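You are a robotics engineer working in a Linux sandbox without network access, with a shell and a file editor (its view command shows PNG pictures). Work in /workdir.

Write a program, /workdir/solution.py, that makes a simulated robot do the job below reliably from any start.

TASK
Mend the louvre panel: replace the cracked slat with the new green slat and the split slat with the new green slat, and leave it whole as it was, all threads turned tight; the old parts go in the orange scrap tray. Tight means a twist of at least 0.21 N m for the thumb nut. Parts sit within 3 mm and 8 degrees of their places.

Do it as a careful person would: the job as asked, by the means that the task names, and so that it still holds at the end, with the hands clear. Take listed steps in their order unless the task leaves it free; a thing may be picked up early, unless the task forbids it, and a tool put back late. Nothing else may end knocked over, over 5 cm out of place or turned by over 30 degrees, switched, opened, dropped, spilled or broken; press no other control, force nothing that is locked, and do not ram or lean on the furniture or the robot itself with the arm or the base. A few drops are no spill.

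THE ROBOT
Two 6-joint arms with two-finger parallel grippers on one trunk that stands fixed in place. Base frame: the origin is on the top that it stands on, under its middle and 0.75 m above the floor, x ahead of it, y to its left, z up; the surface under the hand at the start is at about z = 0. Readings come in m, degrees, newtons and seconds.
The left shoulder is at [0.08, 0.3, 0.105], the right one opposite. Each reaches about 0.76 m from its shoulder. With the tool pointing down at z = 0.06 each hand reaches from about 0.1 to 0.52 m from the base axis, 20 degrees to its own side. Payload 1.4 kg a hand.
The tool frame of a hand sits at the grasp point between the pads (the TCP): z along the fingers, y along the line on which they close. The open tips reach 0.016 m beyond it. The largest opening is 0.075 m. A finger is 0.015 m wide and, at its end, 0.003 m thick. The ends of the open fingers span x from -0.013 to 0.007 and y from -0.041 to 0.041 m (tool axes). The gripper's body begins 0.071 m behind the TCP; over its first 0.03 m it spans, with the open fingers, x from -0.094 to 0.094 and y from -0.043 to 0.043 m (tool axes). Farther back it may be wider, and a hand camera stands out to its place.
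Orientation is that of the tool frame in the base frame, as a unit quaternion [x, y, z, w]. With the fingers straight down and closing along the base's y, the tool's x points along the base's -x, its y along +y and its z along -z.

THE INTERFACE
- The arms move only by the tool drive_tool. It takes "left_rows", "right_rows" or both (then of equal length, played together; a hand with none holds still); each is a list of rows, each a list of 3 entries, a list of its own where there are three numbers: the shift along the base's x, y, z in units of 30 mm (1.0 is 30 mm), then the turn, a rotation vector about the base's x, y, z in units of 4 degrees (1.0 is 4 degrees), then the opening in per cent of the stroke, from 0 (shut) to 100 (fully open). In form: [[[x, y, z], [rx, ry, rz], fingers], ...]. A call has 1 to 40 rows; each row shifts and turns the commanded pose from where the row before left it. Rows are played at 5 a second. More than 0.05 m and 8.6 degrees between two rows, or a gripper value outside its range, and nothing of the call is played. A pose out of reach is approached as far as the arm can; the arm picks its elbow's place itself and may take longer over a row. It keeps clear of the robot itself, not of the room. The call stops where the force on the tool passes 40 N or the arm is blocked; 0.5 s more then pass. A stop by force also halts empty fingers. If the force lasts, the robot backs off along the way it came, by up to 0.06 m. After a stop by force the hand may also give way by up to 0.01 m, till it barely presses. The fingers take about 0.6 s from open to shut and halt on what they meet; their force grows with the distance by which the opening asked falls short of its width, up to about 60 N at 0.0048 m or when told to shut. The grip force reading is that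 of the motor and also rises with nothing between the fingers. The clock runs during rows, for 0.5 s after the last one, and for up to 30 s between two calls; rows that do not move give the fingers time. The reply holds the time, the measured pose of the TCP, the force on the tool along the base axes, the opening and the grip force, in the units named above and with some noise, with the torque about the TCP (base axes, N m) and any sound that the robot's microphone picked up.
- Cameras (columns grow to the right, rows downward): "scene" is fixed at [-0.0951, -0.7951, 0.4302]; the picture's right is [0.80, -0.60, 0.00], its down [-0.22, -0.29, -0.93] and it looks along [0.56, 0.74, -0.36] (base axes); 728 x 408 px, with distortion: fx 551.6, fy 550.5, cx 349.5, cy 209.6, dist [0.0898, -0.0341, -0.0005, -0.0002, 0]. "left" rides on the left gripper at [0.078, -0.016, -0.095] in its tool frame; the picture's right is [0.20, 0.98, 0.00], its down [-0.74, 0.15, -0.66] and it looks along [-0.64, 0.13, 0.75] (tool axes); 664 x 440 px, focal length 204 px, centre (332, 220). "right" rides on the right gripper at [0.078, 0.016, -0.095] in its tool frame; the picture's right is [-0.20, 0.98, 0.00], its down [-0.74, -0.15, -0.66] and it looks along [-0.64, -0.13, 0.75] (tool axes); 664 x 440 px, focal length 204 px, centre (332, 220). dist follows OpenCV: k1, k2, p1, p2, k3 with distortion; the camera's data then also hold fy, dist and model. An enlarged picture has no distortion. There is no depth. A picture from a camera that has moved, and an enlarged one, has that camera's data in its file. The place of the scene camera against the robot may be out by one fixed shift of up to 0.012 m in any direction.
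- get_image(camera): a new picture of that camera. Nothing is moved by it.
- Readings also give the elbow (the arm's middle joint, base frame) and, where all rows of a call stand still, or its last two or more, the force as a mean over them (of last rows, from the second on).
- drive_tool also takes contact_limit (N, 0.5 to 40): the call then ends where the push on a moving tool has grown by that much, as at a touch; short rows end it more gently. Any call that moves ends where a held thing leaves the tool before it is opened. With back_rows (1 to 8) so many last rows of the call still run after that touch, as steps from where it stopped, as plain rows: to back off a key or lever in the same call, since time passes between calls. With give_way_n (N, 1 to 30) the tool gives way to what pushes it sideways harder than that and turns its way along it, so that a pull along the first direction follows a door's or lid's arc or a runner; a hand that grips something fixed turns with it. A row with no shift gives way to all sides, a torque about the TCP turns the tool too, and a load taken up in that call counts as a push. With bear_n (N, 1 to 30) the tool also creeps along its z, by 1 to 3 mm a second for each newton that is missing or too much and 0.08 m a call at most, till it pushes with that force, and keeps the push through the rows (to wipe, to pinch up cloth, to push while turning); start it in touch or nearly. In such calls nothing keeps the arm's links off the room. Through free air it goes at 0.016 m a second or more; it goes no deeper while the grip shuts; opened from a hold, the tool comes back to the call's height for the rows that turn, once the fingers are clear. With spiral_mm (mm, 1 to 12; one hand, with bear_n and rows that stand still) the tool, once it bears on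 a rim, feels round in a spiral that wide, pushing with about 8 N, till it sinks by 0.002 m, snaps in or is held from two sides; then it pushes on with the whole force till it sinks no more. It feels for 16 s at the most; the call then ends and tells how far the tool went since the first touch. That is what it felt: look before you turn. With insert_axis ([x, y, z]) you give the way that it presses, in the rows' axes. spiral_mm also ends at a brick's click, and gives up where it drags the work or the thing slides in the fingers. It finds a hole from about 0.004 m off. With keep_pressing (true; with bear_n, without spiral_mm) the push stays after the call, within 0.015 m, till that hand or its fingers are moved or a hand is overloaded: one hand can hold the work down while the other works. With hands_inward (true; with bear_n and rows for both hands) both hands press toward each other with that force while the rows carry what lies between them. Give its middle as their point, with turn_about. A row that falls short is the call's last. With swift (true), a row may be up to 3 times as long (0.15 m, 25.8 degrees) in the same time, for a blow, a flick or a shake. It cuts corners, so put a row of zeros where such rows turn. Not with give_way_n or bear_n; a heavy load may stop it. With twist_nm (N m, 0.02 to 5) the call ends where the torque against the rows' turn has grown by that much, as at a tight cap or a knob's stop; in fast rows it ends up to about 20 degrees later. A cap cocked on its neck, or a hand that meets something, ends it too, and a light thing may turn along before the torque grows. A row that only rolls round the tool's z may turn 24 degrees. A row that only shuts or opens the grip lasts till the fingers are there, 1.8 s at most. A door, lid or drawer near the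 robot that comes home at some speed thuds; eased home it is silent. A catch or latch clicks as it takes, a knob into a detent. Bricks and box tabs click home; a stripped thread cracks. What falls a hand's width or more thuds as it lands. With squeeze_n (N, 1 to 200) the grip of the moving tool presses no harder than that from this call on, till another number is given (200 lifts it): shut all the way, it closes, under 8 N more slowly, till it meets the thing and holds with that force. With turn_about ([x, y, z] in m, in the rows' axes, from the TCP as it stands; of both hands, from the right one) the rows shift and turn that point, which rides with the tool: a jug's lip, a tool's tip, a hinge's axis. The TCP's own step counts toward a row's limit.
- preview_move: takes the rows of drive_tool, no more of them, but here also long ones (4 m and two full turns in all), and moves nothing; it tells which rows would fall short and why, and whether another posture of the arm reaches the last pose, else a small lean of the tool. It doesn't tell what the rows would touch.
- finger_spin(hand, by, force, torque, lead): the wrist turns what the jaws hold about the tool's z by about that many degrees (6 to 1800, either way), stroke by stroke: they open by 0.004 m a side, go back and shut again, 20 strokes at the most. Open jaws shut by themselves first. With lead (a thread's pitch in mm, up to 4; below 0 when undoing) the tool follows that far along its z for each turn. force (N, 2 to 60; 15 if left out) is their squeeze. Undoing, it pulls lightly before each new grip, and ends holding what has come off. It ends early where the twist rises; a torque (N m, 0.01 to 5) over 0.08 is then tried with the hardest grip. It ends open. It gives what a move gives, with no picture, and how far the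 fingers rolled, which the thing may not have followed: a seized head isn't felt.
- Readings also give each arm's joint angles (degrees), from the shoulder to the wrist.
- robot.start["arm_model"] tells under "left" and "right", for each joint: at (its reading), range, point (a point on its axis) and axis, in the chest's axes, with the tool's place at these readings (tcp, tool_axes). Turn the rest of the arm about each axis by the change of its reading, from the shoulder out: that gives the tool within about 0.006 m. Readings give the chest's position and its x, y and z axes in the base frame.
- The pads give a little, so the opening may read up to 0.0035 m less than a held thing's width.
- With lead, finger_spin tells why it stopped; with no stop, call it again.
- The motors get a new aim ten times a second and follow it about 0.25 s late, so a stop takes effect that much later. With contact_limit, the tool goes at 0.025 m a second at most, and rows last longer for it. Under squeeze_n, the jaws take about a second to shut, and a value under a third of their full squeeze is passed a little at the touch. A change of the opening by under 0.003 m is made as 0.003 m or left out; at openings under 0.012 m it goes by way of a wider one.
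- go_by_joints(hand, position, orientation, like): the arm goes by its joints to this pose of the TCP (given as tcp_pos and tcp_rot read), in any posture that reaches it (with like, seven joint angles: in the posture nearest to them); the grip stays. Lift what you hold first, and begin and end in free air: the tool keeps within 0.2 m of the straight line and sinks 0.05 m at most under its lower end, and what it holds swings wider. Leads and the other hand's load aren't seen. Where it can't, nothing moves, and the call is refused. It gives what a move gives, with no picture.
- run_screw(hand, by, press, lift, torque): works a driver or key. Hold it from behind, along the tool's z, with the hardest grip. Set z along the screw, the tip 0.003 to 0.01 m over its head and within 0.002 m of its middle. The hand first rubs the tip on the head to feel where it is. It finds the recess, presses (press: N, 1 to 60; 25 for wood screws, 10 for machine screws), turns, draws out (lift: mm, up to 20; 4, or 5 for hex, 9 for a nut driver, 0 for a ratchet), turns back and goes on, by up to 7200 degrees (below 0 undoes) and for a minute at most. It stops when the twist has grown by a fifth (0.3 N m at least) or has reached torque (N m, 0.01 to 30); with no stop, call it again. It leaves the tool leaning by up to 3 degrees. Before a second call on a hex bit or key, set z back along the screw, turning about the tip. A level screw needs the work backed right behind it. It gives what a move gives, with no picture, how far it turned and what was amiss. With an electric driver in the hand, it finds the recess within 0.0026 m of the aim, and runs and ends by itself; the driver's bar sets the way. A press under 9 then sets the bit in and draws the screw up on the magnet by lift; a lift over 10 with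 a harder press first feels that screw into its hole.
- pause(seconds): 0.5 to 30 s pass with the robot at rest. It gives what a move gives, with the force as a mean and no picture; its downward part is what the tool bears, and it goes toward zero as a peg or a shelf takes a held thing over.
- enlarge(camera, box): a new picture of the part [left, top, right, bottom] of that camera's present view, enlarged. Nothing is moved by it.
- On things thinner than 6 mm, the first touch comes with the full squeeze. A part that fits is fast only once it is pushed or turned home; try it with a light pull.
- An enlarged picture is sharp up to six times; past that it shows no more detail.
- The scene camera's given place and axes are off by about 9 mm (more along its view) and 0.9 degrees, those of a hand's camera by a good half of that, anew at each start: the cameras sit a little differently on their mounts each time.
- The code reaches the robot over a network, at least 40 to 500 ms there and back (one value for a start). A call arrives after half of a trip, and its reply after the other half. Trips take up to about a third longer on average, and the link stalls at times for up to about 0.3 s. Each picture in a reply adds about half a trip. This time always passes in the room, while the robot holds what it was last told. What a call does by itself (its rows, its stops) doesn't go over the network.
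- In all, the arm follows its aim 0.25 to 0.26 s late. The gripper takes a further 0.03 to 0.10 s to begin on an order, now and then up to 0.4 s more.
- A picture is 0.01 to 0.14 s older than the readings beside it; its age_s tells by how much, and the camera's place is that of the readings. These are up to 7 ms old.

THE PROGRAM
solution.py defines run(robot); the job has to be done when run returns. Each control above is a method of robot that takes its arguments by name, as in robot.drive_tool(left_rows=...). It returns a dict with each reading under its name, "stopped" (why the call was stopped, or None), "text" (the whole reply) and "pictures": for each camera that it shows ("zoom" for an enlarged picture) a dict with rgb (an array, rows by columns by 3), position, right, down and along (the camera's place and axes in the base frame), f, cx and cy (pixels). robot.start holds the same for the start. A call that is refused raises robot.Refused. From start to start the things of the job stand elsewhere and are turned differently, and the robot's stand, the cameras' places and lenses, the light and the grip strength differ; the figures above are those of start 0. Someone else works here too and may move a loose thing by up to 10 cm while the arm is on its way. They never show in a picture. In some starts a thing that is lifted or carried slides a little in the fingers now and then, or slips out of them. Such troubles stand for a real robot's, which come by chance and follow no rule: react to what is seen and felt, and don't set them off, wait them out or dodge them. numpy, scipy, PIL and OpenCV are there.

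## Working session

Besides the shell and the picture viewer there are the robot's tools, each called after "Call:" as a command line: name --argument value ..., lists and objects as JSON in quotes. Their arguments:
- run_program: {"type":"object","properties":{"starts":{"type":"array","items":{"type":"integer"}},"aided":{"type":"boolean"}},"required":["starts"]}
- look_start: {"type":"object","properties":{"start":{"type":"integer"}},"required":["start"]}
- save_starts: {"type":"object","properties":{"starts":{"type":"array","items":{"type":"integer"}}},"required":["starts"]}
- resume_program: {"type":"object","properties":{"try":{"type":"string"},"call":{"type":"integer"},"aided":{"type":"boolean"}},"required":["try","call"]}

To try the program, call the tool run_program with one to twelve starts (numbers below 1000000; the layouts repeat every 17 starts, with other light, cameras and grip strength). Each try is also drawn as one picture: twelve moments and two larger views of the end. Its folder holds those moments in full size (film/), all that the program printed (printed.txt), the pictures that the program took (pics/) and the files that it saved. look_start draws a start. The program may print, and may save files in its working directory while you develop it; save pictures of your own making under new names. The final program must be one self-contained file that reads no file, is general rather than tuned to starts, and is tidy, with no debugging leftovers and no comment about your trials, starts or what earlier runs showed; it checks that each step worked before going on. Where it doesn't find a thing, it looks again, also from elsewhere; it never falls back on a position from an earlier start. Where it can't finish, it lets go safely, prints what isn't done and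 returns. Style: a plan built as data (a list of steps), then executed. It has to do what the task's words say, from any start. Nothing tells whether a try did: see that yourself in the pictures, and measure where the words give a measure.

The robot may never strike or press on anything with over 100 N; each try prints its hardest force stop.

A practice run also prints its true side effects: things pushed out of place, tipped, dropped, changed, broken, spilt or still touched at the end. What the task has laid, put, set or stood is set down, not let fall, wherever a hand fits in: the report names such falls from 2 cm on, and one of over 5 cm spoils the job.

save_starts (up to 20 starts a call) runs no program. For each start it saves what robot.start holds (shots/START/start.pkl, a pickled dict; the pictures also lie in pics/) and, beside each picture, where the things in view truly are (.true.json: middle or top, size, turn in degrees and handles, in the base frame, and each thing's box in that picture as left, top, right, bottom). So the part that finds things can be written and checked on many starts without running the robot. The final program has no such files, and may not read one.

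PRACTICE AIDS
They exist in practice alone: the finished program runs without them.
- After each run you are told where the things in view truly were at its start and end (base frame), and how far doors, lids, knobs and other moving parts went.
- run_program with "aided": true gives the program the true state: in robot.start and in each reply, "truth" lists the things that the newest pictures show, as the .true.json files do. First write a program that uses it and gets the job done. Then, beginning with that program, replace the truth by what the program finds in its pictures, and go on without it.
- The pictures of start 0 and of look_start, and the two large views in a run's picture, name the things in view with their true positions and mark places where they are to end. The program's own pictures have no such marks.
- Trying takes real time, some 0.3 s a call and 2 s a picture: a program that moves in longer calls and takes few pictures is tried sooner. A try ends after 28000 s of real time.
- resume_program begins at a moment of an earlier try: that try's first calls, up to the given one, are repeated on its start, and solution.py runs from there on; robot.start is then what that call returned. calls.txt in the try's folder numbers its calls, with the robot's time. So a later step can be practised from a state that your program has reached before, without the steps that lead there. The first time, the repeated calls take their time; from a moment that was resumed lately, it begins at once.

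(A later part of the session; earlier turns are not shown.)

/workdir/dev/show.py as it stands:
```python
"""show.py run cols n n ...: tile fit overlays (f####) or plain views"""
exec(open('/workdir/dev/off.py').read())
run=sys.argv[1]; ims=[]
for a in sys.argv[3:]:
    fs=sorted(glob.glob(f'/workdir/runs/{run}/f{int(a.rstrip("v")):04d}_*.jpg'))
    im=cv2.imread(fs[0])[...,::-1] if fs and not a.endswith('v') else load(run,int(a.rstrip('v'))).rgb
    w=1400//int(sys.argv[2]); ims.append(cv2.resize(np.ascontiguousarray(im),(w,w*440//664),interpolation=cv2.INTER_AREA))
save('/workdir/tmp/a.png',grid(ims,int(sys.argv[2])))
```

View /workdir/tmp/a.png

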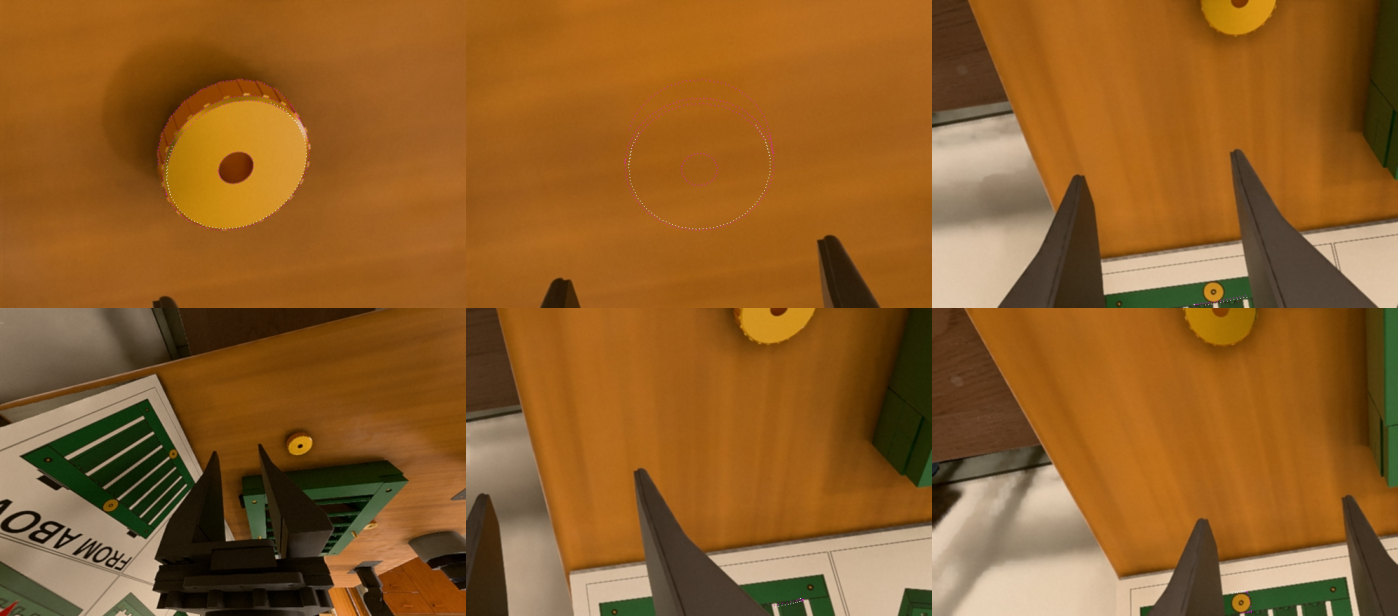

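```bash
cd /workdir && for f in runs/017_start*/out.txt; do awk -v f=${f:14:2} '/^> locate/{on=1} on&&/^DEV seek/{s=$0} /located/{if(on)print f, $2,$3, substr(s,10,125); on=0}' $f; done | sed "s/[(')]//g" | cut -c1-140
```

```text
34 nut, 1 [218, 221, 224] [0.036 0.19, [450.8 -165.2 45.1 | -1.58 -1.25 10.56], 0.036 0.19, [450.6 -165.2 45.3 | -1.32 -1.21 
34 slat, 1 [498, 501, 504] [0.126 0.55, [206.3 51.8 9.7 | -14.17 -1.40 5.95], 0.125 0.55, [206.3 51.8 9.6 | -14.08 -1.44 5.94]
34 slat, 1 [555, 558, 561] [0.123 0.79, [322.0 340.4 12.5 | -17.65 0.57 -2.62], 0.122 0.72, [322.0 340.4 12.6 | -18.12 0.49 -2
35 slat, 4 [359, 362, 365] [0.103 0.58, [345.1 65.0 6.7 | 15.87 2.36 16.57], 0.098 0.62, [345.1 64.9 7.8 | 13.38 2.24 16.50]
35 slat, 1 [479, 482, 485] [0.114 0.44, [377.9 46.7 8.0 | 11.02 -0.88 -0.15], 0.108 0.53, [377.8 46.7 8.5 | 11.77 -0.48 -0.26]
35 slat, 1 [521, 524, 527] [0.127 0.57, [377.2 27.4 8.6 | 12.61 -1.03 0.29], 0.127 0.57, [377.2 27.4 8.6 | 12.64 -1.04 0.29]
35 nut, 1 [752, 755, 758] [0.002 0.55, [476.8 -410.6 84.6 | 14.78 -137.69 0.31], 0.002 0.00, [524.5 -414.2 51.0 | -35.21 -137
35 nut, 1 [797, 800, 803] [0.001 0.31, [555.1 -412.4 13.5 | 13.62 36.05 36.69], 0.000 0.33, [559.9 -410.7 9.0 | -0.77 39.97 -
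35 nut, 1 [825, 828, 831] [0.004 0.16, [486.7 -408.5 80.0 | -114.23 -90.86 40.43], 0.003 0.61, [489.8 -409.3 77.3 | -110.00 -
35 nut, 1 [861, 864, 867] [0.008 0.27, [561.1 -462.9 10.4 | -35.85 -133.22 15.80], 0.007 0.01, [560.7 -468.3 11.1 | -167.23 -
35 nut, 1 [879, 882, 885] [0.003 0.34, [556.5 -450.8 13.9 | -77.26 -118.08 32.62], 0.002 0.32, [559.4 -454.1 19.5 | 34.82 28.
35 nut, 1 [897, 900, 903] [0.003 0.21, [531.5 -421.8 57.3 | -79.17 57.97 47.10], 0.002 0.35, [562.1 -414.6 8.2 | -106.58 -98.
35 nut, 1 [924, 927, 930] [0.000 0.25, [570.7 -422.8 7.8 | -3.47 43.06 -5.97], 0.000 0.49, [566.7 -422.8 11.8 | 8.16 40.44 22
35 nut, 1 [964, 967, 970] [0.011 0.44, [652.4 -459.6 32.4 | 70.93 -58.52 58.42], 0.010 0.35, [688.9 -463.8 12.4 | -92.52 -4.6
36 slat, 1 [521, 524, 527] [0.128 0.69, [314.2 33.9 10.6 | -11.27 0.06 2.79], 0.128 0.69, [314.2 33.9 10.6 | -11.20 0.06 2.79]
36 strip, -1 [693, 696, 699] [0.180 0.56, [303.6 -295.3 43.4 | 1.50 -1.00 39.62], 0.180 0.56, [303.6 -295.3 43.4 | 1.48 -1.00 39
36 nut, 1 [837, 840, 843] [0.067 0.20, [443.3 -269.1 44.8 | -0.33 -1.44 23.55], 0.066 0.19, [443.3 -269.1 44.8 | 0.74 -1.57 -
38 nut, -1 [130, 133, 136] [0.038 0.22, [246.5 -151.8 46.9 | 0.95 -3.34 -35.96], 0.038 0.22, [246.6 -151.8 46.9 | -0.47 -3.57 
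38 nut, 1 [263, 266, 269] [0.056 0.16, [424.1 -357.1 50.5 | 0.02 -5.83 11.50], 0.056 0.15, [424.1 -357.2 50.5 | -3.64 -5.07 7
38 slat, 4 [458, 461, 464] [0.129 0.76, [408.5 -59.0 7.1 | 12.41 -0.61 -1.64], 0.129 0.76, [408.5 -59.0 7.1 | 12.44 -0.63 -1.6
38 slat, 4 [510, 513, 516] [0.117 0.85, [410.4 -59.9 5.7 | 11.05 -0.94 -1.22], 0.117 0.88, [410.4 -59.9 5.7 | 11.06 -0.94 -1.2
38 slat, 4 [560, 563, 566] [0.121 0.78, [407.8 -60.3 7.6 | 12.93 -0.33 -1.73], 0.121 0.77, [407.8 -60.3 7.6 | 12.88 -0.34 -1.7
38 slat, 4 [609, 612, 615] [0.119 0.75, [408.5 -61.0 6.6 | 12.19 -0.63 -1.14], 0.119 0.75, [408.5 -61.0 6.6 | 12.22 -0.59 -1.1
38 slat, 4 [658, 661, 664] [0.126 0.77, [409.2 -60.8 6.6 | 12.24 -0.75 -1.54], 0.125 0.76, [409.2 -60.8 6.6 | 12.23 -0.75 -1.5
38 slat, 4 [709, 712, 715] [0.117 0.77, [408.6 -60.2 7.6 | 12.66 -0.37 -1.61], 0.116 0.76, [408.6 -60.2 7.7 | 12.81 -0.34 -1.6
38 slat, 4 [761, 764, 767] [0.127 0.91, [408.3 -60.5 5.9 | 11.25 -1.11 -1.94], 0.126 0.90, [408.3 -60.5 5.9 | 11.29 -1.09 -1.9
38 slat, 4 [814, 817, 820] [0.126 0.87, [408.9 -60.7 6.4 | 11.77 -0.83 -1.50], 0.126 0.87, [408.9 -60.6 6.4 | 11.84 -0.84 -1.5
38 slat, 4 [860, 863, 866] [0.123 0.91, [407.8 -60.0 6.2 | 11.80 -0.97 -1.35], 0.122 0.91, [407.8 -60.0 6.1 | 11.77 -0.99 -1.3
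38 slat, 4 [913, 916, 919] [0.117 0.81, [408.6 -59.9 6.9 | 12.08 -0.64 -1.57], 0.117 0.72, [408.5 -59.8 7.1 | 12.32 -0.52 -1.6
38 slat, 4 [961, 964, 967] [0.125 0.77, [408.7 -60.6 7.1 | 12.36 -0.55 -1.50], 0.125 0.77, [408.7 -60.6 7.2 | 12.55 -0.54 -1.5
38 slat, 4 [1015, 1018, 1021] [0.124 0.90, [408.0 -59.6 6.5 | 11.68 -0.78 -1.95], 0.124 0.91, [408.0 -59.6 6.4 | 11.65 -0.80 -
38 slat, 4 [1033, 1036, 1039] [0.126 0.78, [408.2 -59.3 6.4 | 11.53 -0.88 -1.94], 0.124 0.77, [408.1 -59.2 6.8 | 12.10 -0.77 -
38 slat, 4 [1083, 1086, 1089] [0.122 0.81, [408.9 -60.6 6.4 | 12.03 -0.77 -1.14], 0.122 0.81, [408.9 -60.6 6.4 | 12.07 -0.79 -
38 slat, 4 [1132, 1135, 1138] [0.122 0.80, [409.2 -60.1 5.4 | 10.78 -1.18 -1.50], 0.122 0.81, [409.2 -60.1 5.4 | 10.78 -1.19 -
38 slat, 4 [1180, 1183, 1186] [0.119 0.84, [408.8 -61.0 6.1 | 11.46 -1.00 -1.31], 0.119 0.82, [408.8 -61.0 6.1 | 11.43 -0.99 -
38 slat, 4 [1223, 1226, 1229] [0.125 0.77, [409.0 -60.7 6.5 | 11.62 -0.84 -2.16], 0.124 0.77, [409.0 -60.7 6.5 | 11.65 -0.85 -
38 slat, 4 [1271, 1274, 1277] [0.109 0.59, [408.4 -60.2 7.1 | 12.48 -0.40 -1.58], 0.109 0.59, [408.4 -60.2 7.1 | 12.50 -0.41 -
38 slat, 4 [1322, 1325, 1328] [0.124 0.78, [407.7 -60.8 6.8 | 12.35 -0.66 -1.62], 0.124 0.78, [407.7 -60.8 6.8 | 12.39 -0.65 -
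38 slat, 4 [1372, 1375, 1378] [0.102 0.45, [408.5 -60.1 8.3 | 13.63 -0.07 -1.78], 0.102 0.43, [408.5 -60.1 8.3 | 13.64 -0.07 -
38 slat, 4 [1420, 1423, 1426] [0.122 0.90, [408.7 -60.7 8.0 | 13.13 -0.17 -1.69], 0.122 0.90, [408.7 -60.7 8.0 | 13.15 -0.17 -
38 slat, 4 [1466, 1469, 1472] [0.096 0.46, [409.5 -60.4 8.9 | 14.00 0.07 -1.85], 0.096 0.45, [409.4 -60.4 8.9 | 14.03 0.08 -1.
38 slat, 4 [1513, 1516, 1519] [0.120 0.70, [409.4 -59.2 7.5 | 12.69 -0.38 -1.69], 0.119 0.74, [409.5 -59.2 7.4 | 12.59 -0.41 -
38 slat, 4 [1563, 1566, 1569] [0.126 0.86, [408.9 -59.3 6.7 | 11.94 -0.59 -1.96], 0.125 0.80, [408.9 -59.3 6.7 | 12.16 -0.59 -
38 slat, 4 [1615, 1618, 1621] [0.115 0.74, [408.0 -60.4 6.9 | 12.31 -0.59 -1.51], 0.114 0.77, [408.0 -60.4 7.0 | 12.32 -0.58 -
38 slat, 4 [1662, 1665, 1668] [0.125 0.88, [409.4 -59.8 6.7 | 11.90 -0.77 -1.36], 0.124 0.87, [409.4 -59.8 6.7 | 11.92 -0.76 -
38 slat, 4 [1709, 1712, 1715] [0.115 0.78, [408.7 -59.4 7.4 | 12.61 -0.58 -2.22], 0.115 0.72, [408.7 -59.4 7.4 | 12.71 -0.53 -
38 slat, 4 [1757, 1760, 1763] [0.119 0.78, [409.8 -59.8 6.3 | 11.90 -0.77 -1.39], 0.119 0.78, [409.8 -59.8 6.3 | 12.05 -0.79 -
38 slat, 4 [1805, 1808, 1811] [0.115 0.79, [408.0 -60.4 6.9 | 12.25 -0.73 -1.60], 0.115 0.79, [408.0 -60.4 7.0 | 12.43 -0.71 -
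38 slat, 4 [1853, 1856, 1859] [0.104 0.48, [409.4 -59.7 8.0 | 12.66 -0.35 -1.82], 0.103 0.46, [409.4 -59.7 8.0 | 12.85 -0.34 -
38 slat, 4 [1903, 1906, 1909] [0.124 0.86, [409.4 -60.5 6.2 | 11.41 -0.93 -1.74], 0.123 0.85, [409.4 -60.5 6.3 | 11.43 -0.92 -
38 slat, 4 [1950, 1953, 1956] [0.117 0.86, [408.5 -60.4 7.0 | 12.44 -0.52 -1.75], 0.117 0.85, [408.5 -60.4 7.1 | 12.50 -0.48 -
38 slat, 4 [2000, 2003, 2006] [0.125 0.91, [409.8 -59.9 6.3 | 11.31 -0.98 -1.48], 0.123 0.91, [409.8 -59.9 6.4 | 11.44 -0.99 -
38 slat, 4 [2053, 2056, 2059] [0.117 0.72, [407.9 -59.8 7.0 | 12.49 -0.52 -1.90], 0.116 0.72, [407.8 -59.8 7.0 | 12.56 -0.51 -
38 slat, 4 [2102, 2105, 2108] [0.124 0.91, [409.5 -61.3 5.9 | 11.20 -1.00 -1.79], 0.124 0.92, [409.5 -61.3 6.0 | 11.24 -1.00 -
39 strip, -1 [244, 247, 250] [0.178 0.48, [305.6 -283.8 45.4 | 3.28 -2.94 40.74], 0.178 0.48, [305.6 -283.8 45.4 | 3.22 -2.95 40
39 strip, 1 [303, 306, 309] [0.130 0.23, [387.9 -203.3 45.4 | 0.39 0.33 74.40], 0.129 0.16, [388.0 -203.3 45.3 | 0.44 0.45 74.3
39 slat, 4 [407, 410, 413] [0.099 0.54, [315.8 329.7 8.1 | 9.21 1.17 16.15], 0.098 0.54, [315.8 329.7 8.2 | 9.00 1.08 16.14]
39 slat, new [454, 457, 460] [0.010 0.77, [339.9 -62.4 42.9 | -89.09 12.32 -3.60], 0.008 0.74, [339.9 -62.4 43.0 | -88.88 12.44 
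39 slat, new [598, 601, 604] [0.097 0.33, [336.5 160.6 23.8 | 131.00 -1.97 -1.79], 0.097 0.33, [336.5 160.6 23.8 | -48.99 1.35 -
39 strip, 1 [709, 712, 715] [0.145 0.59, [370.5 -219.6 43.6 | 0.25 0.92 66.59], 0.144 0.59, [370.5 -219.6 43.6 | 0.25 0.93 66.5
39 strip, -1 [793, 796, 799] [0.205 0.69, [305.5 -268.1 43.9 | 0.80 -0.98 44.75], 0.204 0.67, [305.6 -268.1 43.8 | 0.73 -0.94 44
39 nut, 1 [874, 877, 880] [0.024 0.66, [500.2 -417.6 2.8 | 173.84 -8.12 14.97], 0.024 0.72, [497.7 -417.4 5.5 | 171.82 -52.11
39 nut, 1 [897, 900, 903] [0.008 0.39, [492.2 -413.2 10.7 | 21.52 -29.32 53.08], 0.000 0.00, [498.5 -416.6 22.0 | 0.00 0.00 1
39 nut, 1 [915, 918, 921] [0.023 0.73, [499.4 -415.1 2.4 | 125.39 -128.94 1.69], 0.023 0.73, [499.2 -415.0 2.7 | 70.55 164.84
39 nut, 1 [954, 957, 960] [0.021 0.77, [498.8 -416.4 2.0 | 179.68 2.93 0.88], 0.021 0.76, [498.7 -416.4 2.2 | 167.78 -64.17 1
39 nut, 1 [1001, 1004, 1007] [0.057 0.60, [176.8 41.5 12.7 | 3.69 -3.75 -130.77], 0.056 0.57, [176.8 41.5 12.6 | 0.86 -3.86 -
40 strip, -1 [257, 260, 263] [0.084 0.61, [264.2 -178.8 32.2 | -0.92 -0.35 84.34], 0.083 0.71, [264.2 -179.3 32.2 | -0.82 -0.61 
40 slat, 4 [376, 379, 382] [0.083 0.64, [355.2 37.2 6.2 | -14.55 1.27 -9.26], 0.081 0.51, [354.8 37.3 6.6 | -15.46 1.54 -9.17]
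40 slat, new [437, 440, 443] [0.070 0.50, [359.3 212.1 28.5 | 130.19 10.02 5.99], 0.069 0.53, [359.3 212.1 28.6 | -49.31 -4.85 8
40 slat, new [593, 596, 599] [0.073 0.93, [344.0 -10.6 21.0 | -89.14 7.92 -7.96], 0.072 0.94, [344.1 -10.6 21.0 | -89.13 7.90 -7
41 nut, -1 [132, 135, 138] [0.043 0.26, [255.7 -125.3 47.6 | 2.81 -3.66 -61.14], 0.043 0.27, [255.7 -125.2 47.6 | 1.74 -4.05 -
41 slat, 4 [353, 356, 359] [0.089 0.43, [370.4 75.3 25.7 | 91.33 -2.90 -2.90], 0.088 0.44, [370.4 75.3 25.8 | -88.59 2.90 -2.8
41 slat, 4 [390, 393, 396] [0.110 0.62, [328.4 392.1 10.4 | 11.86 -0.04 -1.80], 0.110 0.63, [328.4 391.9 10.6 | 14.51 -0.11 -1
41 slat, new [551, 554, 557] [0.055 0.57, [336.5 265.8 21.7 | 21.48 -6.63 -9.47], 0.053 0.40, [336.3 265.6 23.2 | 14.67 -6.43 -9
41 slat, new [646, 649, 652] [0.062 0.28, [343.4 251.3 27.8 | 12.84 -0.55 0.73], 0.059 0.37, [341.2 251.3 28.3 | 12.44 -1.13 0.7
41 slat, new [699, 702, 705] [0.087 0.27, [332.2 248.3 24.2 | 40.30 1.13 0.86], 0.087 0.34, [332.2 248.3 24.2 | 40.23 1.14 0.85]
41 slat, new [768, 771, 774] [0.095 0.46, [329.9 251.5 24.0 | -48.85 0.43 0.97], 0.094 0.44, [329.5 251.5 24.0 | -48.84 0.45 0.9
41 slat, new [788, 791, 794] [0.086 0.38, [329.2 251.6 23.8 | -48.68 0.46 1.03], 0.085 0.40, [329.2 251.6 23.9 | 131.28 1.18 -0.
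42 slat, new [402, 405, 408] [0.058 0.61, [321.0 110.8 9.0 | 12.79 1.66 6.64], 0.057 0.61, [321.0 110.8 9.1 | 12.94 1.70 6.63]
42 slat, new [442, 445, 448] [0.085 0.44, [323.8 90.2 5.7 | -10.08 -2.03 7.75], 0.084 0.49, [323.2 89.9 9.4 | -15.59 -0.32 8.33]
42 slat, new [495, 498, 501] [0.090 0.75, [348.5 222.5 30.9 | -17.05 -0.03 2.95], 0.089 0.74, [348.5 222.5 30.9 | -17.17 -0.02 2
42 slat, 1 [656, 659, 662] [0.101 0.58, [322.0 326.8 10.7 | 14.18 0.09 0.95], 0.100 0.57, [322.0 326.8 10.8 | 14.43 0.10 0.96]
42 strip, -1 [808, 811, 814] [0.112 0.74, [233.9 -195.7 53.4 | 15.08 5.86 16.30], 0.112 0.74, [233.9 -195.7 53.4 | 14.98 5.85 16
43 strip, 1 [308, 311, 314] [0.219 0.77, [267.7 -390.1 3.1 | -1.15 0.72 -1.05], 0.218 0.76, [267.8 -390.1 3.1 | -1.10 0.72 -1.0
43 slat, new [417, 420, 423] [0.045 0.18, [321.4 133.6 16.9 | -15.86 -0.04 5.53], 0.044 0.18, [321.4 133.6 16.8 | -15.75 -0.04 5
43 slat, new [433, 436, 439] [0.051 0.20, [321.3 134.0 15.9 | -15.77 -0.14 5.41], 0.051 0.20, [321.3 134.0 16.0 | -15.91 -0.12 5
43 slat, new [449, 452, 455] [0.046 0.17, [320.9 133.4 10.1 | 3.76 -1.67 4.44], 0.045 0.24, [321.0 132.8 9.7 | 16.52 -1.00 4.77]
43 slat, new [464, 467, 470] [0.049 0.20, [321.2 133.8 16.2 | -15.21 -0.13 5.47], 0.049 0.12, [321.2 132.7 10.3 | 10.26 -0.40 4.
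43 slat, new [480, 483, 486] [0.042 0.15, [321.1 134.0 16.0 | -15.93 -0.13 5.48], 0.042 0.17, [321.1 134.0 16.1 | -16.10 -0.08 5
43 slat, new [506, 509, 512] [0.047 0.22, [321.5 134.9 16.4 | -18.91 0.30 6.22], 0.042 0.26, [321.4 135.9 13.7 | -16.71 -1.84 4.
43 slat, new [533, 536, 539] [0.047 0.26, [321.4 134.7 16.9 | -17.83 0.49 6.52], 0.047 0.27, [321.4 134.7 16.9 | -17.81 0.49 6.5
43 slat, new [561, 564, 567] [0.054 0.22, [320.3 128.4 15.7 | -8.80 -0.63 1.78], 0.053 0.24, [320.3 128.4 15.6 | -8.55 -0.73 1.7
43 slat, new [576, 579, 582] [0.051 0.34, [319.3 129.1 14.3 | -10.75 -2.25 0.92], 0.050 0.33, [319.3 129.2 14.1 | -11.34 -2.38 0
43 slat, new [592, 595, 598] [0.043 0.18, [319.8 127.8 17.5 | -11.23 0.36 2.05], 0.043 0.18, [319.8 127.8 17.4 | -11.13 0.33 2.0
43 slat, new [608, 611, 614] [0.048 0.35, [319.6 129.1 14.3 | -11.05 -2.27 0.93], 0.048 0.25, [319.8 128.2 16.9 | -12.15 0.36 2.
43 slat, new [623, 626, 629] [0.055 0.24, [319.8 128.2 16.4 | -11.09 -0.03 1.88], 0.053 0.23, [319.8 128.2 16.5 | -10.98 -0.03 1
43 slat, new [638, 641, 644] [0.052 0.27, [319.6 128.9 14.3 | -11.23 -2.16 1.06], 0.052 0.19, [320.0 128.3 16.2 | -12.13 -0.22 1
43 slat, new [653, 656, 659] [0.055 0.25, [319.9 128.4 16.8 | -11.86 0.24 2.08], 0.055 0.25, [319.9 128.4 16.8 | -11.87 0.26 2.0
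43 slat, new [669, 672, 675] [0.048 0.34, [319.5 129.3 14.4 | -11.25 -2.34 0.92], 0.047 0.28, [319.5 128.8 15.6 | -11.84 -1.30 1
43 slat, new [685, 688, 691] [0.054 0.24, [319.8 128.7 16.5 | -14.33 0.31 2.19], 0.051 0.26, [319.7 128.9 14.9 | -11.45 -1.55 1.
43 slat, new [701, 704, 707] [0.057 0.24, [319.9 128.4 16.4 | -11.84 0.01 2.02], 0.057 0.23, [319.9 128.4 16.3 | -11.68 -0.03 2.
43 slat, new [716, 719, 722] [0.046 0.23, [319.9 128.2 16.8 | -11.26 -0.16 1.86], 0.045 0.22, [319.9 128.2 16.9 | -11.15 -0.15 1
43 slat, new [732, 735, 738] [0.049 0.25, [319.8 127.9 10.9 | 14.57 -1.40 1.77], 0.049 0.21, [319.8 128.3 16.4 | -10.81 -0.19 1.
43 slat, new [747, 750, 753] [0.053 0.21, [319.5 127.9 11.0 | 10.53 -1.27 1.68], 0.052 0.19, [319.6 127.7 11.3 | 16.45 -1.31 1.8
43 slat, new [762, 765, 768] [0.049 0.25, [319.9 128.0 16.9 | -11.06 0.05 1.96], 0.048 0.24, [319.9 128.0 16.9 | -10.97 0.05 1.9
43 slat, new [777, 780, 783] [0.052 0.24, [320.0 128.6 16.4 | -11.62 0.11 2.01], 0.052 0.21, [320.0 128.6 16.5 | -11.74 0.10 2.0
43 slat, new [792, 795, 798] [0.056 0.24, [320.2 128.4 16.5 | -12.36 0.01 2.05], 0.055 0.24, [320.2 128.4 16.6 | -12.31 0.01 2.0
43 slat, new [808, 811, 814] [0.047 0.28, [320.0 128.0 17.0 | -11.00 -0.21 1.78], 0.046 0.23, [319.9 127.9 17.2 | -10.93 -0.02 1
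43 slat, new [823, 826, 829] [0.054 0.28, [319.8 128.2 16.9 | -11.74 0.25 2.04], 0.053 0.28, [319.8 128.2 16.8 | -11.47 0.21 2.0
43 slat, new [838, 841, 844] [0.053 0.25, [319.9 128.3 16.3 | -12.26 0.26 2.12], 0.053 0.25, [319.9 128.3 16.5 | -12.61 0.31 2.1
46 strip, 1 [282, 285, 288] [0.223 0.70, [389.3 -230.5 44.3 | -0.16 -0.06 74.54], 0.222 0.71, [389.3 -230.5 44.3 | -0.16 -0.05 
46 slat, 4 [403, 406, 409] [0.120 0.48, [338.9 403.1 9.6 | -15.41 0.66 -0.12], 0.120 0.52, [338.9 403.1 9.6 | -15.26 0.68 -0.1
46 slat, new [424, 427, 430] [0.096 0.49, [337.9 223.6 26.5 | -48.51 3.43 -6.64], 0.092 0.54, [337.3 223.7 26.8 | 131.22 -8.23 -
```

```bash
cd /workdir && awk '/^#23[5-9]|^#24[0-9]|^#25[0-9]|^#260/' runs/017_start38/log.txt | cut -c1-230; grep -n -A6 "DROPPED ('nut', 1" runs/017_start38/out.txt | cut -c1-200; echo; awk '/^#24[5-9]|^#25[0-3]/' runs/017_start40/log.txt | cut -c1-230; sed -n 110,128p runs/017_start40/out.txt | cut -c1-200
```

```text
#236 t=431.0 right n=2 {} pos [ 432.6 -174.3   66.4] F [-0.2, 0.5, 0.2] T [0.0, 0.02, 0.04] open 37.7 grip 0 
#237 t=432.2 right n=2 {} pos [ 431.2 -174.7   61. ] F [0.6, -0.9, -0.2] T [-0.02, -0.03, 0.03] open 37.7 grip 0 
#238 t=433.4 right n=2 {} pos [ 430.8 -174.6   59.7] F [0.1, -0.4, -0.3] T [0.02, 0.0, -0.03] open 37.7 grip 0 
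#239 t=434.6 right n=2 {} pos [ 431.2 -174.5   60.5] F [0.7, -0.2, -0.7] T [-0.01, -0.01, 0.0] open 37.7 grip 0 
#240 t=435.8 right n=2 {} pos [ 431.7 -174.3   61.2] F [-0.1, -0.5, -1.9] T [0.0, 0.03, -0.01] open 37.7 grip 0 
#241 t=437.2 right n=2 {} pos [ 431.3 -174.2   62.9] F [-0.7, 0.2, 0.3] T [0.01, -0.01, 0.0] open 26.5 grip 53 
#242 t=439.8 right n=8 {} pos [ 431.9 -173.5   71.9] F [0.4, 0.5, -0.6] T [-0.01, 0.01, 0.01] open 34.4 grip 0 
#243 t=441.2 right n=2 {} pos [ 431.8 -173.4   73.1] F [0.3, 0.9, 0.7] T [-0.02, 0.02, 0.01] open 26.0 grip 53 
#244 t=442.4 right n=2 {} pos [ 431.5 -173.2   73.1] F [-1.1, 0.0, -2.5] T [-0.06, -0.01, 0.0] open 26.0 grip 53 
#245 t=446.0 right n=14 {} pos [ 433.1 -348.4   74.2] F [0.9, 2.1, -2.9] T [0.01, -0.06, -0.13] open 26.0 grip 53 
#246 t=447.4 right n=2 {} pos [ 429.8 -363.2   78.2] F [0.9, 0.2, -0.2] T [0.02, -0.02, -0.04] open 0.0 grip 41 stopped in row 2 (right hand): the held thing left the tool; the commanded pose is now the measured one
#247 t=448.7 right n=2 {} pos [ 429.8 -362.7   77.8] F [1.0, 0.2, -1.0] T [-0.01, -0.03, -0.01] open 11.1 grip 0 
#248 t=451.7 right n=11 {'contact_limit': 9.0} pos [ 428.8 -362.1  116.6] F [-1.2, -0.3, -1.3] T [-0.02, -0.03, 0.02] open 11.1 grip 0 
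#249 t=453.3 right n=2 {} pos [ 430.  -362.1  117.2] F [1.1, -0.1, 0.6] T [0.03, 0.0, -0.02] open 74.8 grip 0 
#250 t=456.7 right n=13 {} pos [ 371.9 -363.7  115.6] F [0.2, 0.3, 0.3] T [-0.01, -0.04, 0.02] open 74.8 grip 0 
#253 t=459.4 right n=5 {} pos [ 430.8 -413.5  117.7] F [-1.0, -0.2, 0.0] T [-0.01, -0.01, -0.02] open 74.8 grip 0 
#256 t=462.2 right n=6 {} pos [ 427.8 -312.6  113.6] F [-1.1, 0.0, -1.6] T [0.0, -0.02, 0.0] open 74.8 grip 0 
#259 t=473.0 right n=11 {} pos [ 218.9 -364.6  191.1] F [0.4, 0.4, 0.3] T [-0.01, -0.01, -0.01] open 74.8 grip 0 
106:DROPPED ('nut', 1) [425.8 -179.5 53.6 | -0.24 -0.51 -1.54] in frame [90.4 0.8 53.7 | -0.09 -0.00 -0.10] #242
107-> put_away right #243
108-   #246 drive_tool stopped in row 2 (right hand): the held thing left the tool; the commanded pose is now the measured one
109-TROUBLE a nut slipped out of the fingers #246
110-> locate ('nut', 1) #249
111-   fit [251, 254, 257] 52 [337.4 -179.5 1.8 | -0.34 -0.28 -1.42] moved [1.5 -1.4 1.8 | -0.33 -0.28 0.02] 0.01
112-DEV seek [252, 255, 258] [('0.048 0.06', '[424.1 -357.8 50.7 | -0.36 -4.01 26.41]'), ('0.046 0.05', '[424.1 -357.8 50.7 | 0.34 -3.98 12.31]'), ('0.046 0.05', '[424.1 -357.8 50.7 | 0.81 -3.80 -2.74

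#245 t=379.3 right n=3 {} pos [ 240.7 -202.9   62. ] F [1.7, 0.1, 0.1] T [-0.04, -0.01, 0.02] open 37.3 grip 0 
#246 t=380.5 right n=3 {} pos [ 241.2 -203.3   57.1] F [0.4, 0.1, 0.3] T [0.0, -0.01, 0.03] open 37.3 grip 0 
#247 t=381.7 right n=3 {} pos [ 240.6 -203.9   52.9] F [0.0, 0.6, -0.3] T [0.0, 0.02, 0.0] open 37.3 grip 0 
#248 t=382.9 right n=3 {} pos [ 241.  -203.1   47.5] F [0.2, 0.0, 0.9] T [0.02, 0.01, 0.01] open 37.3 grip 0 
#249 t=383.9 right n=2 {} pos [ 240.  -203.7   46. ] F [1.0, 0.2, 0.4] T [-0.01, 0.02, 0.0] open 37.3 grip 0 
#250 t=385.1 right n=2 {} pos [ 240.2 -203.5   45.9] F [0.4, -0.3, 0.5] T [0.05, 0.03, 0.03] open 28.1 grip 58 
#251 t=386.9 right n=11 {'contact_limit': 9.0} pos [ 239.6 -205.2   67.5] F [-0.2, -0.5, -1.3] T [-0.02, -0.03, 0.03] open 0.0 grip 42 stopped in row 7 (right hand): the held thing left the tool; the commanded pose is now the meas
#252 t=388.1 right n=2 {} pos [ 239.8 -204.8   67.7] F [0.3, -0.8, -0.1] T [0.0, -0.01, -0.03] open 11.1 grip 0 
#253 t=390.9 right n=11 {'contact_limit': 9.0} pos [ 240.5 -204.4  106.5] F [0.0, 0.7, -0.2] T [0.02, -0.01, 0.01] open 11.1 grip 0 
=== step 6 take off the near strip: call 234, clock 365, real 578
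DEV spot [268.0 -456.0 0.0 | 0.00 0.00 0.00]
> take_out ('strip', -1) #237
   fit [240] 52 [354.8 -185.1 0.6 | 0.19 -0.15 -5.31] moved [-1.2 1.1 0.6 | 0.19 -0.14 0.29] 0.82
   fit [242] 52 [355.0 -185.0 0.4 | 0.24 -0.22 -5.34] moved [0.2 0.1 0.4 | 0.25 -0.20 -0.03] 0.86
DEV gripped [-0.4 -0.6 -0.9 | 0.17 -0.25 -0.34] 0.0281
   #251 drive_tool stopped in row 7 (right hand): the held thing left the tool; the commanded pose is now the measured one
TROUBLE a strip slipped out of the fingers #251
> locate ('strip', -1) #254
   fit [256, 259, 262] 48 [353.9 -187.1 -0.5 | -0.24 0.32 -5.53] moved [-0.9 -2.2 -0.5 | -0.25 0.31 -0.19] 0.54
DEV seek [257, 260, 263] [('0.084 0.61', '[264.2 -178.8 32.2 | -0.92 -0.35 84.34]'), ('0.083 0.71', '[264.2 -179.3 32.2 | -0.82 -0.61 84.44]'), ('0.077 0.37', '[263.4 -178.4 33.5 | -0.43 -0.49 84.62]'
  located ('strip', -1) False in frame False []
> take_out ('strip', -1) #263
   fit [266] 52 [355.1 -185.6 0.3 | 0.25 -0.18 -5.46] moved [1.1 1.6 0.3 | 0.26 -0.17 0.07] 0.61
   fit [268] 52 [355.4 -184.7 0.3 | 0.26 -0.23 -5.38] moved [0.2 0.9 0.3 | 0.27 -0.22 0.08] 0.91
DEV gripped [-0.6 -0.3 -1.3 | 0.08 -0.19 -0.14] 0.0281
> put_away right #277
   fit [283, 282] 4 [257.4 -458.6 41.0 | -1.06 179.05 -0.43] moved [1.5 -0.1 -0.3 | -0.00 -0.40 -0.05] 1.00
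DEV in hand [-0.6 0.0 -1.3 | 0.00 -0.19 0.00] -> [0.9 -0.1 -1.6 | -0.00 -0.60 -0.05] 1.00
```

```bash
cd /workdir && for s in 41 42; do echo "=== $s"; awk '/=== step 9/,/=== step 10/' runs/017_start$s/out.txt | grep -v "^   fit\|DEV seek\|choose_grip\|out of reach" | cut -c1-200 | head -75; done
```

```text
=== 41
=== step 9 put in the first new slat: call 396, clock 568, real 792
  grip ('[-15.0 -12.7 15.1 | 40.00 -0.00 -0.00]', 0.016, 0) part [339.3 249.4 29.1 | -0.30 0.70 1.16]
> pick_up right ('slat', 'new 0') #396
  grip ('[-15.0 -12.7 15.1 | 40.00 -0.00 -0.00]', 0.016, 0) part [339.3 249.4 29.1 | -0.30 0.70 1.16]
DEV gripped [-0.2 -1.1 0.4 | 0.33 0.10 0.02] 0.0051
> put_in ('slat', 4) #416
DEV in hand [-0.2 -0.0 0.4 | -0.00 0.10 0.00] -> [-0.1 -0.2 -1.4 | -0.02 -0.26 -0.17] 0.99
DEV in hand [-0.1 -0.2 -1.4 | -0.02 -0.26 -0.17] -> [0.0 -0.1 -0.3 | -0.02 0.64 -0.12] 0.98
DEV seat [1.7 0.2 24.8 | 0.47 -0.56 -0.11] [-0.6 -0.3  0.7] [-0.02 -0.12 -0.06]
DEV seat [2.1 1.6 24.7 | 0.69 -0.61 0.11] [ 0.1 -0.6  1.4] [-0.03 -0.19  0.  ]
DEV seat [3.1 3.2 23.6 | 1.27 -1.09 0.30] [0.2 0.2 3.5] [-0.03 -0.2  -0.03]
DEV seat [3.7 3.2 22.8 | 1.61 -1.32 0.71] [-1.   0.2  2.7] [ 0.06 -0.28 -0.04]
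DEV seat [4.6 4.8 22.1 | 1.93 -1.89 0.73] [-0.4 -0.2  3.5] [ 0.04 -0.29  0.01]
DEV seat [4.6 4.8 22.1 | 1.93 -1.89 0.73] [-0.4 -0.2  3.5] [ 0.04 -0.29  0.01]
DEV in hand [0.0 -0.1 -0.3 | -0.02 0.64 -0.12] -> [-0.1 -0.2 1.1 | -0.03 0.50 -0.26] 1.00
DEV in hand [-0.1 -0.2 1.1 | -0.03 0.50 -0.26] -> [0.0 -0.2 0.0 | -0.03 0.43 -0.15] 1.00
DEV seat [1.5 1.8 24.8 | 0.64 -0.40 0.23] [-1.3 -0.2  2.4] [-0.03 -0.21 -0.05]
DEV seat [2.6 2.6 24.3 | 1.00 -0.44 0.45] [0.1 0.5 2.9] [-0.01 -0.16 -0.02]
DEV seat [3.6 3.4 23.3 | 1.56 -1.07 0.71] [-0.4  0.3  2.3] [ 0.01 -0.21 -0.02]
DEV seat [4.0 4.5 22.3 | 1.84 -1.37 0.96] [-0.2  0.2  3.8] [-0.02 -0.24 -0.03]
DEV seat [5.9 6.0 21.8 | 2.35 -1.67 0.97] [-0.8  0.4  4.5] [ 0.03 -0.29  0.  ]
DEV seat [5.9 6.0 21.8 | 2.35 -1.67 0.97] [-0.8  0.4  4.5] [ 0.03 -0.29  0.  ]
DEV in hand [0.0 -0.2 0.0 | -0.03 0.43 -0.15] -> [-0.1 -0.2 1.1 | -0.03 0.36 -0.24] 1.00
DEV in hand [-0.1 -0.2 1.1 | -0.03 0.36 -0.24] -> [-0.0 -0.2 0.3 | -0.03 0.37 -0.18] 1.00
DEV seat [1.4 1.4 24.3 | 0.56 -0.50 0.20] [-1.2 -0.7  1.4] [ 0.   -0.14  0.  ]
DEV seat [2.8 2.4 23.3 | 0.84 -0.97 0.27] [0.2 0.2 2.3] [-0.02 -0.18 -0.06]
DEV seat [3.6 4.1 22.4 | 1.49 -1.31 0.74] [ 0.2 -0.1  2.3] [-0.03 -0.24 -0.01]
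DEV seat [4.5 5.7 21.4 | 2.03 -1.79 0.93] [ 0.5 -0.5  3.5] [ 0.02 -0.3  -0.03]
DEV seat [5.6 6.4 21.0 | 2.15 -2.00 1.22] [ 0.1 -1.   3.6] [ 0.03 -0.28  0.03]
DEV seat [5.6 6.4 21.0 | 2.15 -2.00 1.22] [ 0.1 -1.   3.6] [ 0.03 -0.28  0.03]
TROUBLE a slat does not go into its seat #495
> put_away right #495
> lay_down right #498
DEV set down True [0.7 1.8 14.2 | 0.56 -0.40 0.14] [3.1 5.3 2.1] [ 0.03 -0.18  0.06]
  grip ('[-15.0 -12.7 15.1 | 40.00 -0.00 -0.00]', 0.016, 0) part [341.9 256.1 30.0 | 0.00 0.00 0.78]
> pick_up right ('slat', 'new 0') #509
  grip ('[-15.0 -12.7 15.1 | 40.00 -0.00 -0.00]', 0.016, 0) part [341.9 256.1 30.0 | 0.00 0.00 0.78]
> look_for ('slat', 'new 0') #519
> find left ('slat', 'new 0') #522
> find left ('slat', 'new 1') #524
  grip None part [342.8 252.9 31.5 | 25.49 1.52 3.93]
  grip ('[0.0 7.3 6.1 | -50.00 -0.00 0.00]', 0.06, 0) part [342.8 252.9 31.5 | 25.49 1.52 3.93]
> pick_up left ('slat', 'new 0') #526
  grip ('[0.0 7.3 6.1 | -50.00 -0.00 0.00]', 0.06, 0) part [342.8 252.9 31.5 | 25.49 1.52 3.93]
  grip ('[0.0 7.3 6.1 | -50.00 -0.00 0.00]', 0.06, 0) part [338.9 252.5 27.2 | 63.62 2.53 2.75]
DEV gripped [-0.6 0.1 -0.8 | 0.14 -0.41 -0.11] 0.0432
> put_away left #542
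> lay_down left #545
DROPPED ('slat', 'new 0') [336.3 294.3 96.8 | 3.57 -0.49 1.63] in frame [-100.8 452.2 96.2 | 3.40 -0.18 14.19] #546
TROUBLE a slat slipped out of the fingers #547
> locate ('slat', 'new 0') #548
  located ('slat', 'new 0') [336.5 265.8 21.7 | 71.30 -10.63 -6.14] in frame [-94.3 424.2 21.3 | 71.81 -2.86 4.79] []
  grip None part [336.5 265.8 21.7 | 71.30 -10.63 -6.14]
  grip ('[30.0 7.3 6.1 | -50.00 -0.00 0.00]', 0.052, 0) part [336.5 265.8 21.7 | 71.30 -10.63 -6.14]
> pick_up left ('slat', 'new 0') #557
  grip ('[30.0 7.3 6.1 | -50.00 -0.00 0.00]', 0.052, 0) part [336.5 265.8 21.7 | 71.30 -10.63 -6.14]
DEV gripped [0.1 0.7 0.7 | -0.57 0.04 0.26] 0.0432
> put_away left #578
   #580 drive_tool the left forearm leant on something, up to 14 N | stops so far: 1 | stopped in row 11 (left hand): the arm was blocked; the commanded pose is now the measured one
TROUBLE the left arm met something on its way #580
> put_away left #580
   #581 drive_tool the left forearm leant on something, up to 19 N | stops so far: 2 | stopped in row 2 (left hand): the arm was blocked; the commanded pose is now the measured one
TROUBLE the left arm met something on its way #581
> put_away left #581
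   #582 drive_tool the left forearm leant on something, up to 9 N | stops so far: 2
> lay_down left #583
   #584 drive_tool the left forearm leant on something, up to 15 N | stops so far: 2
   #585 drive_tool stops so far: 2
   #586 drive_tool stops so far: 2
   #587 drive_tool stops so far: 2
   #588 drive_tool stops so far: 2
DEV set down True [0.7 -0.0 7.2 | 0.14 0.08 0.04] [1.1 0.5 2.2] [ 0.09 -0.11 -0.03]
   #589 drive_tool stops so far: 2
   #590 drive_tool stops so far: 2
   #591 drive_tool stops so far: 2
=== 42
=== step 9 put in the first new slat: call 375, clock 536, real 753
  grip ('[-15.0 -12.7 15.1 | 40.00 -0.00 -0.00]', 0.016, 0) part [349.8 230.9 28.6 | -0.11 0.72 1.44]
> pick_up right ('slat', 'new 0') #375
  grip ('[-15.0 -12.7 15.1 | 40.00 -0.00 -0.00]', 0.016, 0) part [349.8 230.9 28.6 | -0.11 0.72 1.44]
DEV gripped [1.4 -0.9 0.4 | 0.11 0.09 0.16] 0.0049
> put_in ('slat', 4) #394
DROPPED ('slat', 'new 0') [328.7 116.9 81.9 | 0.20 0.46 -0.43] in frame [-23.9 309.5 82.8 | 0.33 0.48 2.28] #396
TROUBLE a slat slipped out of the fingers #397
> locate ('slat', 'new 0') #398
  located ('slat', 'new 0') [321.0 110.8 9.0 | 62.73 4.52 5.58] in frame [-31.3 303.3 9.9 | 62.78 6.01 8.01] []
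  grip None part [321.0 110.8 9.0 | 62.73 4.52 5.58]
  grip ('[-30.0 10.0 8.4 | -50.00 -0.00 0.00]', 0.052, 0) part [321.0 110.8 9.0 | 62.73 4.52 5.58]
> pick_up left ('slat', 'new 0') #408
  grip ('[-30.0 10.0 8.4 | -50.00 -0.00 0.00]', 0.052, 0) part [321.0 110.8 9.0 | 62.73 4.52 5.58]
DEV gripped [-0.0 -0.2 5.0 | 0.04 0.04 0.01] 0.0
TROUBLE the fingers did not get hold of a slat #429
  grip None part [321.7 110.8 6.3 | 63.28 3.65 6.19]
  grip ('[0.0 7.3 6.1 | -50.00 -0.00 0.00]', 0.06, 0) part [321.7 110.8 6.3 | 63.28 3.65 6.19]
> pick_up left ('slat', 'new 0') #431
  grip ('[0.0 7.3 6.1 | -50.00 -0.00 0.00]', 0.06, 0) part [321.7 110.8 6.3 | 63.28 3.65 6.19]
> look_for ('slat', 'new 0') #438
> locate ('slat', 'new 0') #438
  located ('slat', 'new 0') [323.8 90.2 5.7 | 39.84 1.46 8.03] in frame [-27.5 282.8 6.6 | 39.96 2.40 10.62] []
  grip ('[0.0 7.3 6.1 | -50.00 -0.00 0.00]', 0.06, 0) part [323.8 90.2 5.7 | 39.84 1.46 8.03]
> pick_up left ('slat', 'new 0') #448
  grip ('[0.0 7.3 6.1 | -50.00 -0.00 0.00]', 0.06, 0) part [323.8 90.2 5.7 | 39.84 1.46 8.03]
DEV gripped [0.6 0.5 1.9 | -0.22 0.52 -0.08] 0.0432
> put_away left #469
> lay_down left #472
DEV set down True [1.0 -0.3 9.9 | -0.24 -0.39 -0.05] [ 0.1 -0.6  1.2] [ 0.07 -0.11  0.  ]
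  grip ('[-15.0 -12.7 15.1 | 40.00 -0.00 -0.00]', 0.016, 0) part [347.2 226.5 30.0 | 0.00 0.00 3.20]
> pick_up right ('slat', 'new 0') #480
  grip ('[-15.0 -12.7 15.1 | 40.00 -0.00 -0.00]', 0.016, 0) part [347.2 226.5 30.0 | 0.00 0.00 3.20]
> look_for ('slat', 'new 0') #488
> locate ('slat', 'new 0') #492
  located ('slat', 'new 0') [348.5 222.5 30.9 | 32.94 1.23 2.71] in frame [-9.1 416.1 32.1 | 33.05 2.02 5.34] []
  grip None part [348.5 222.5 30.9 | 32.94 1.23 2.71]
  grip ('[0.0 7.3 6.1 | -50.00 -0.00 0.00]', 0.06, 0) part [348.5 222.5 30.9 | 32.94 1.23 2.71]
> pick_up left ('slat', 'new 0') #501
  grip ('[0.0 7.3 6.1 | -50.00 -0.00 0.00]', 0.06, 0) part [348.5 222.5 30.9 | 32.94 1.23 2.71]
DEV gripped [-0.5 -0.3 0.1 | -0.02 0.01 -0.18] 0.0432
> put_away left #518
> lay_down left #521
DEV set down True [-0.1 -0.9 -1.4 | -0.59 0.13 0.13] [2.  2.1 3.4] [ 0.04  0.19 -0.05]
  grip ('[-15.0 -12.7 15.1 | 40.00 -0.00 -0.00]', 0.016, 0) part [337.7 225.0 30.0 | 0.00 0.00 3.49]
> pick_up right ('slat', 'new 0') #534
  grip ('[-15.0 -12.7 15.1 | 40.00 -0.00 -0.00]', 0.016, 0) part [337.7 225.0 30.0 | 0.00 0.00 3.49]
DEV gripped [0.1 1.2 -0.7 | -0.04 -0.09 -0.02] 0.0049
> put_in ('slat', 4) #556
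DEV in hand [0.1 0.0 -0.7 | -0.00 -0.09 0.00] -> [-0.3 -0.1 -2.5 | 0.05 1.03 -0.04] 1.00
DEV in hand [-0.3 -0.1 -2.5 | 0.05 1.03 -0.04] -> [-0.2 0.0 -3.0 | 0.04 1.06 -0.01] 0.89
DEV seat [-0.9 1.4 10.8 | 0.40 0.40 -0.08] [0.1 0.3 2.3] [0.04 0.15 0.01]
DEV seat [1.1 1.0 -1.2 | 0.15 0.00 0.02] [ 0.3 -1.1  4.7] [-0.06  0.07  0.03]
DEV seat [1.1 1.0 -1.2 | 0.15 0.00 0.02] [ 0.3 -1.1  4.7] [-0.06  0.07  0.03]
DEV confirm ('slat', 'new 0') [0.3 0.5 0.0 | -0.16 -0.07 0.24] 0.74
=== step 10 lay the second damaged slat in the tray: call 590, clock 800, real 1058
```

```bash
cd /workdir && grep -n "DROPPED\|TROUBLE" runs/017_start41/out.txt | head -5 | cut -c1-200; awk '/=== step 9/,/TROUBLE/' runs/017_start41/out.txt | grep "fit" | head -8 | cut -c1-140; python3 dev/show.py 017_start41 2 420 423 428 431 2>&1 | tail -1; ls runs/017_start41/f04[23]*
```

```text
70:DROPPED ('nut', -1) [255.5 -123.5 58.6 | 0.10 0.26 -11.57] in frame [-90.4 26.5 57.4 | 0.11 -0.18 0.39] #125
71:TROUBLE a nut slipped out of the fingers #126
144:DROPPED ('slat', 4) [370.0 73.5 49.2 | 0.00 -0.32 -4.26] in frame [-18.1 243.0 50.2 | 0.04 -0.41 8.08] #346
145:TROUBLE a slat slipped out of the fingers #347
164:DROPPED ('slat', 4) [332.2 369.8 90.8 | -9.49 -0.36 -0.42] in frame [-119.3 525.8 82.6 | -10.47 -0.98 11.91] #385
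   fit [400, 404] 3 [336.1 253.5 32.1 | 1.53 0.97 1.31] moved [-3.1 4.1 3.0 | 1.83 0.25 0.16] 0.58
   fit [400, 407] 3 [333.8 252.0 35.4 | 1.02 0.56 1.12] moved [-2.4 -1.3 3.3 | -0.51 -0.41 -0.18] 0.69
   fit [420, 419] 3 [331.4 14.5 96.7 | 17.81 164.02 58.99] moved [0.1 -0.2 -1.7 | -0.02 -0.36 -0.17] 0.99
   fit [423] 41 [336.4 -168.6 -1.2 | 0.21 0.08 -12.59] moved [-0.7 -1.0 -1.2 | 0.20 0.10 -0.26] 0.85
   fit [425, 424] 3 [332.6 -117.4 75.9 | 17.36 165.10 60.09] moved [0.1 -0.1 1.1 | -0.02 0.89 -0.12] 0.98
   fit [427] 41 [336.4 -168.5 -1.3 | 0.24 0.07 -12.60] moved [-0.0 0.1 -1.3 | 0.23 0.10 -0.01] 0.76
   fit [446, 445] 3 [332.4 13.4 95.6 | 17.99 163.68 59.14] moved [-0.1 -0.2 1.4 | -0.03 -0.13 -0.26] 1.00
   fit [449] 41 [336.3 -168.5 -1.3 | 0.23 0.09 -12.56] moved [-0.1 0.0 -1.3 | 0.22 0.11 0.04] 0.83
FileNotFoundError: [Errno 2] No such file or directory: '/workdir/runs/017_start41/v0428.pkl'
runs/017_start41/f0420_121.jpg
runs/017_start41/f0423_123.jpg
runs/017_start41/f0424_125.jpg
runs/017_start41/f0425_124.jpg
runs/017_start41/f0427_126.jpg
```

```bash
cd /workdir && python3 dev/show.py 017_start41 2 420 423 425 427 2>&1 | tail -1
```

```text
(no output)
```

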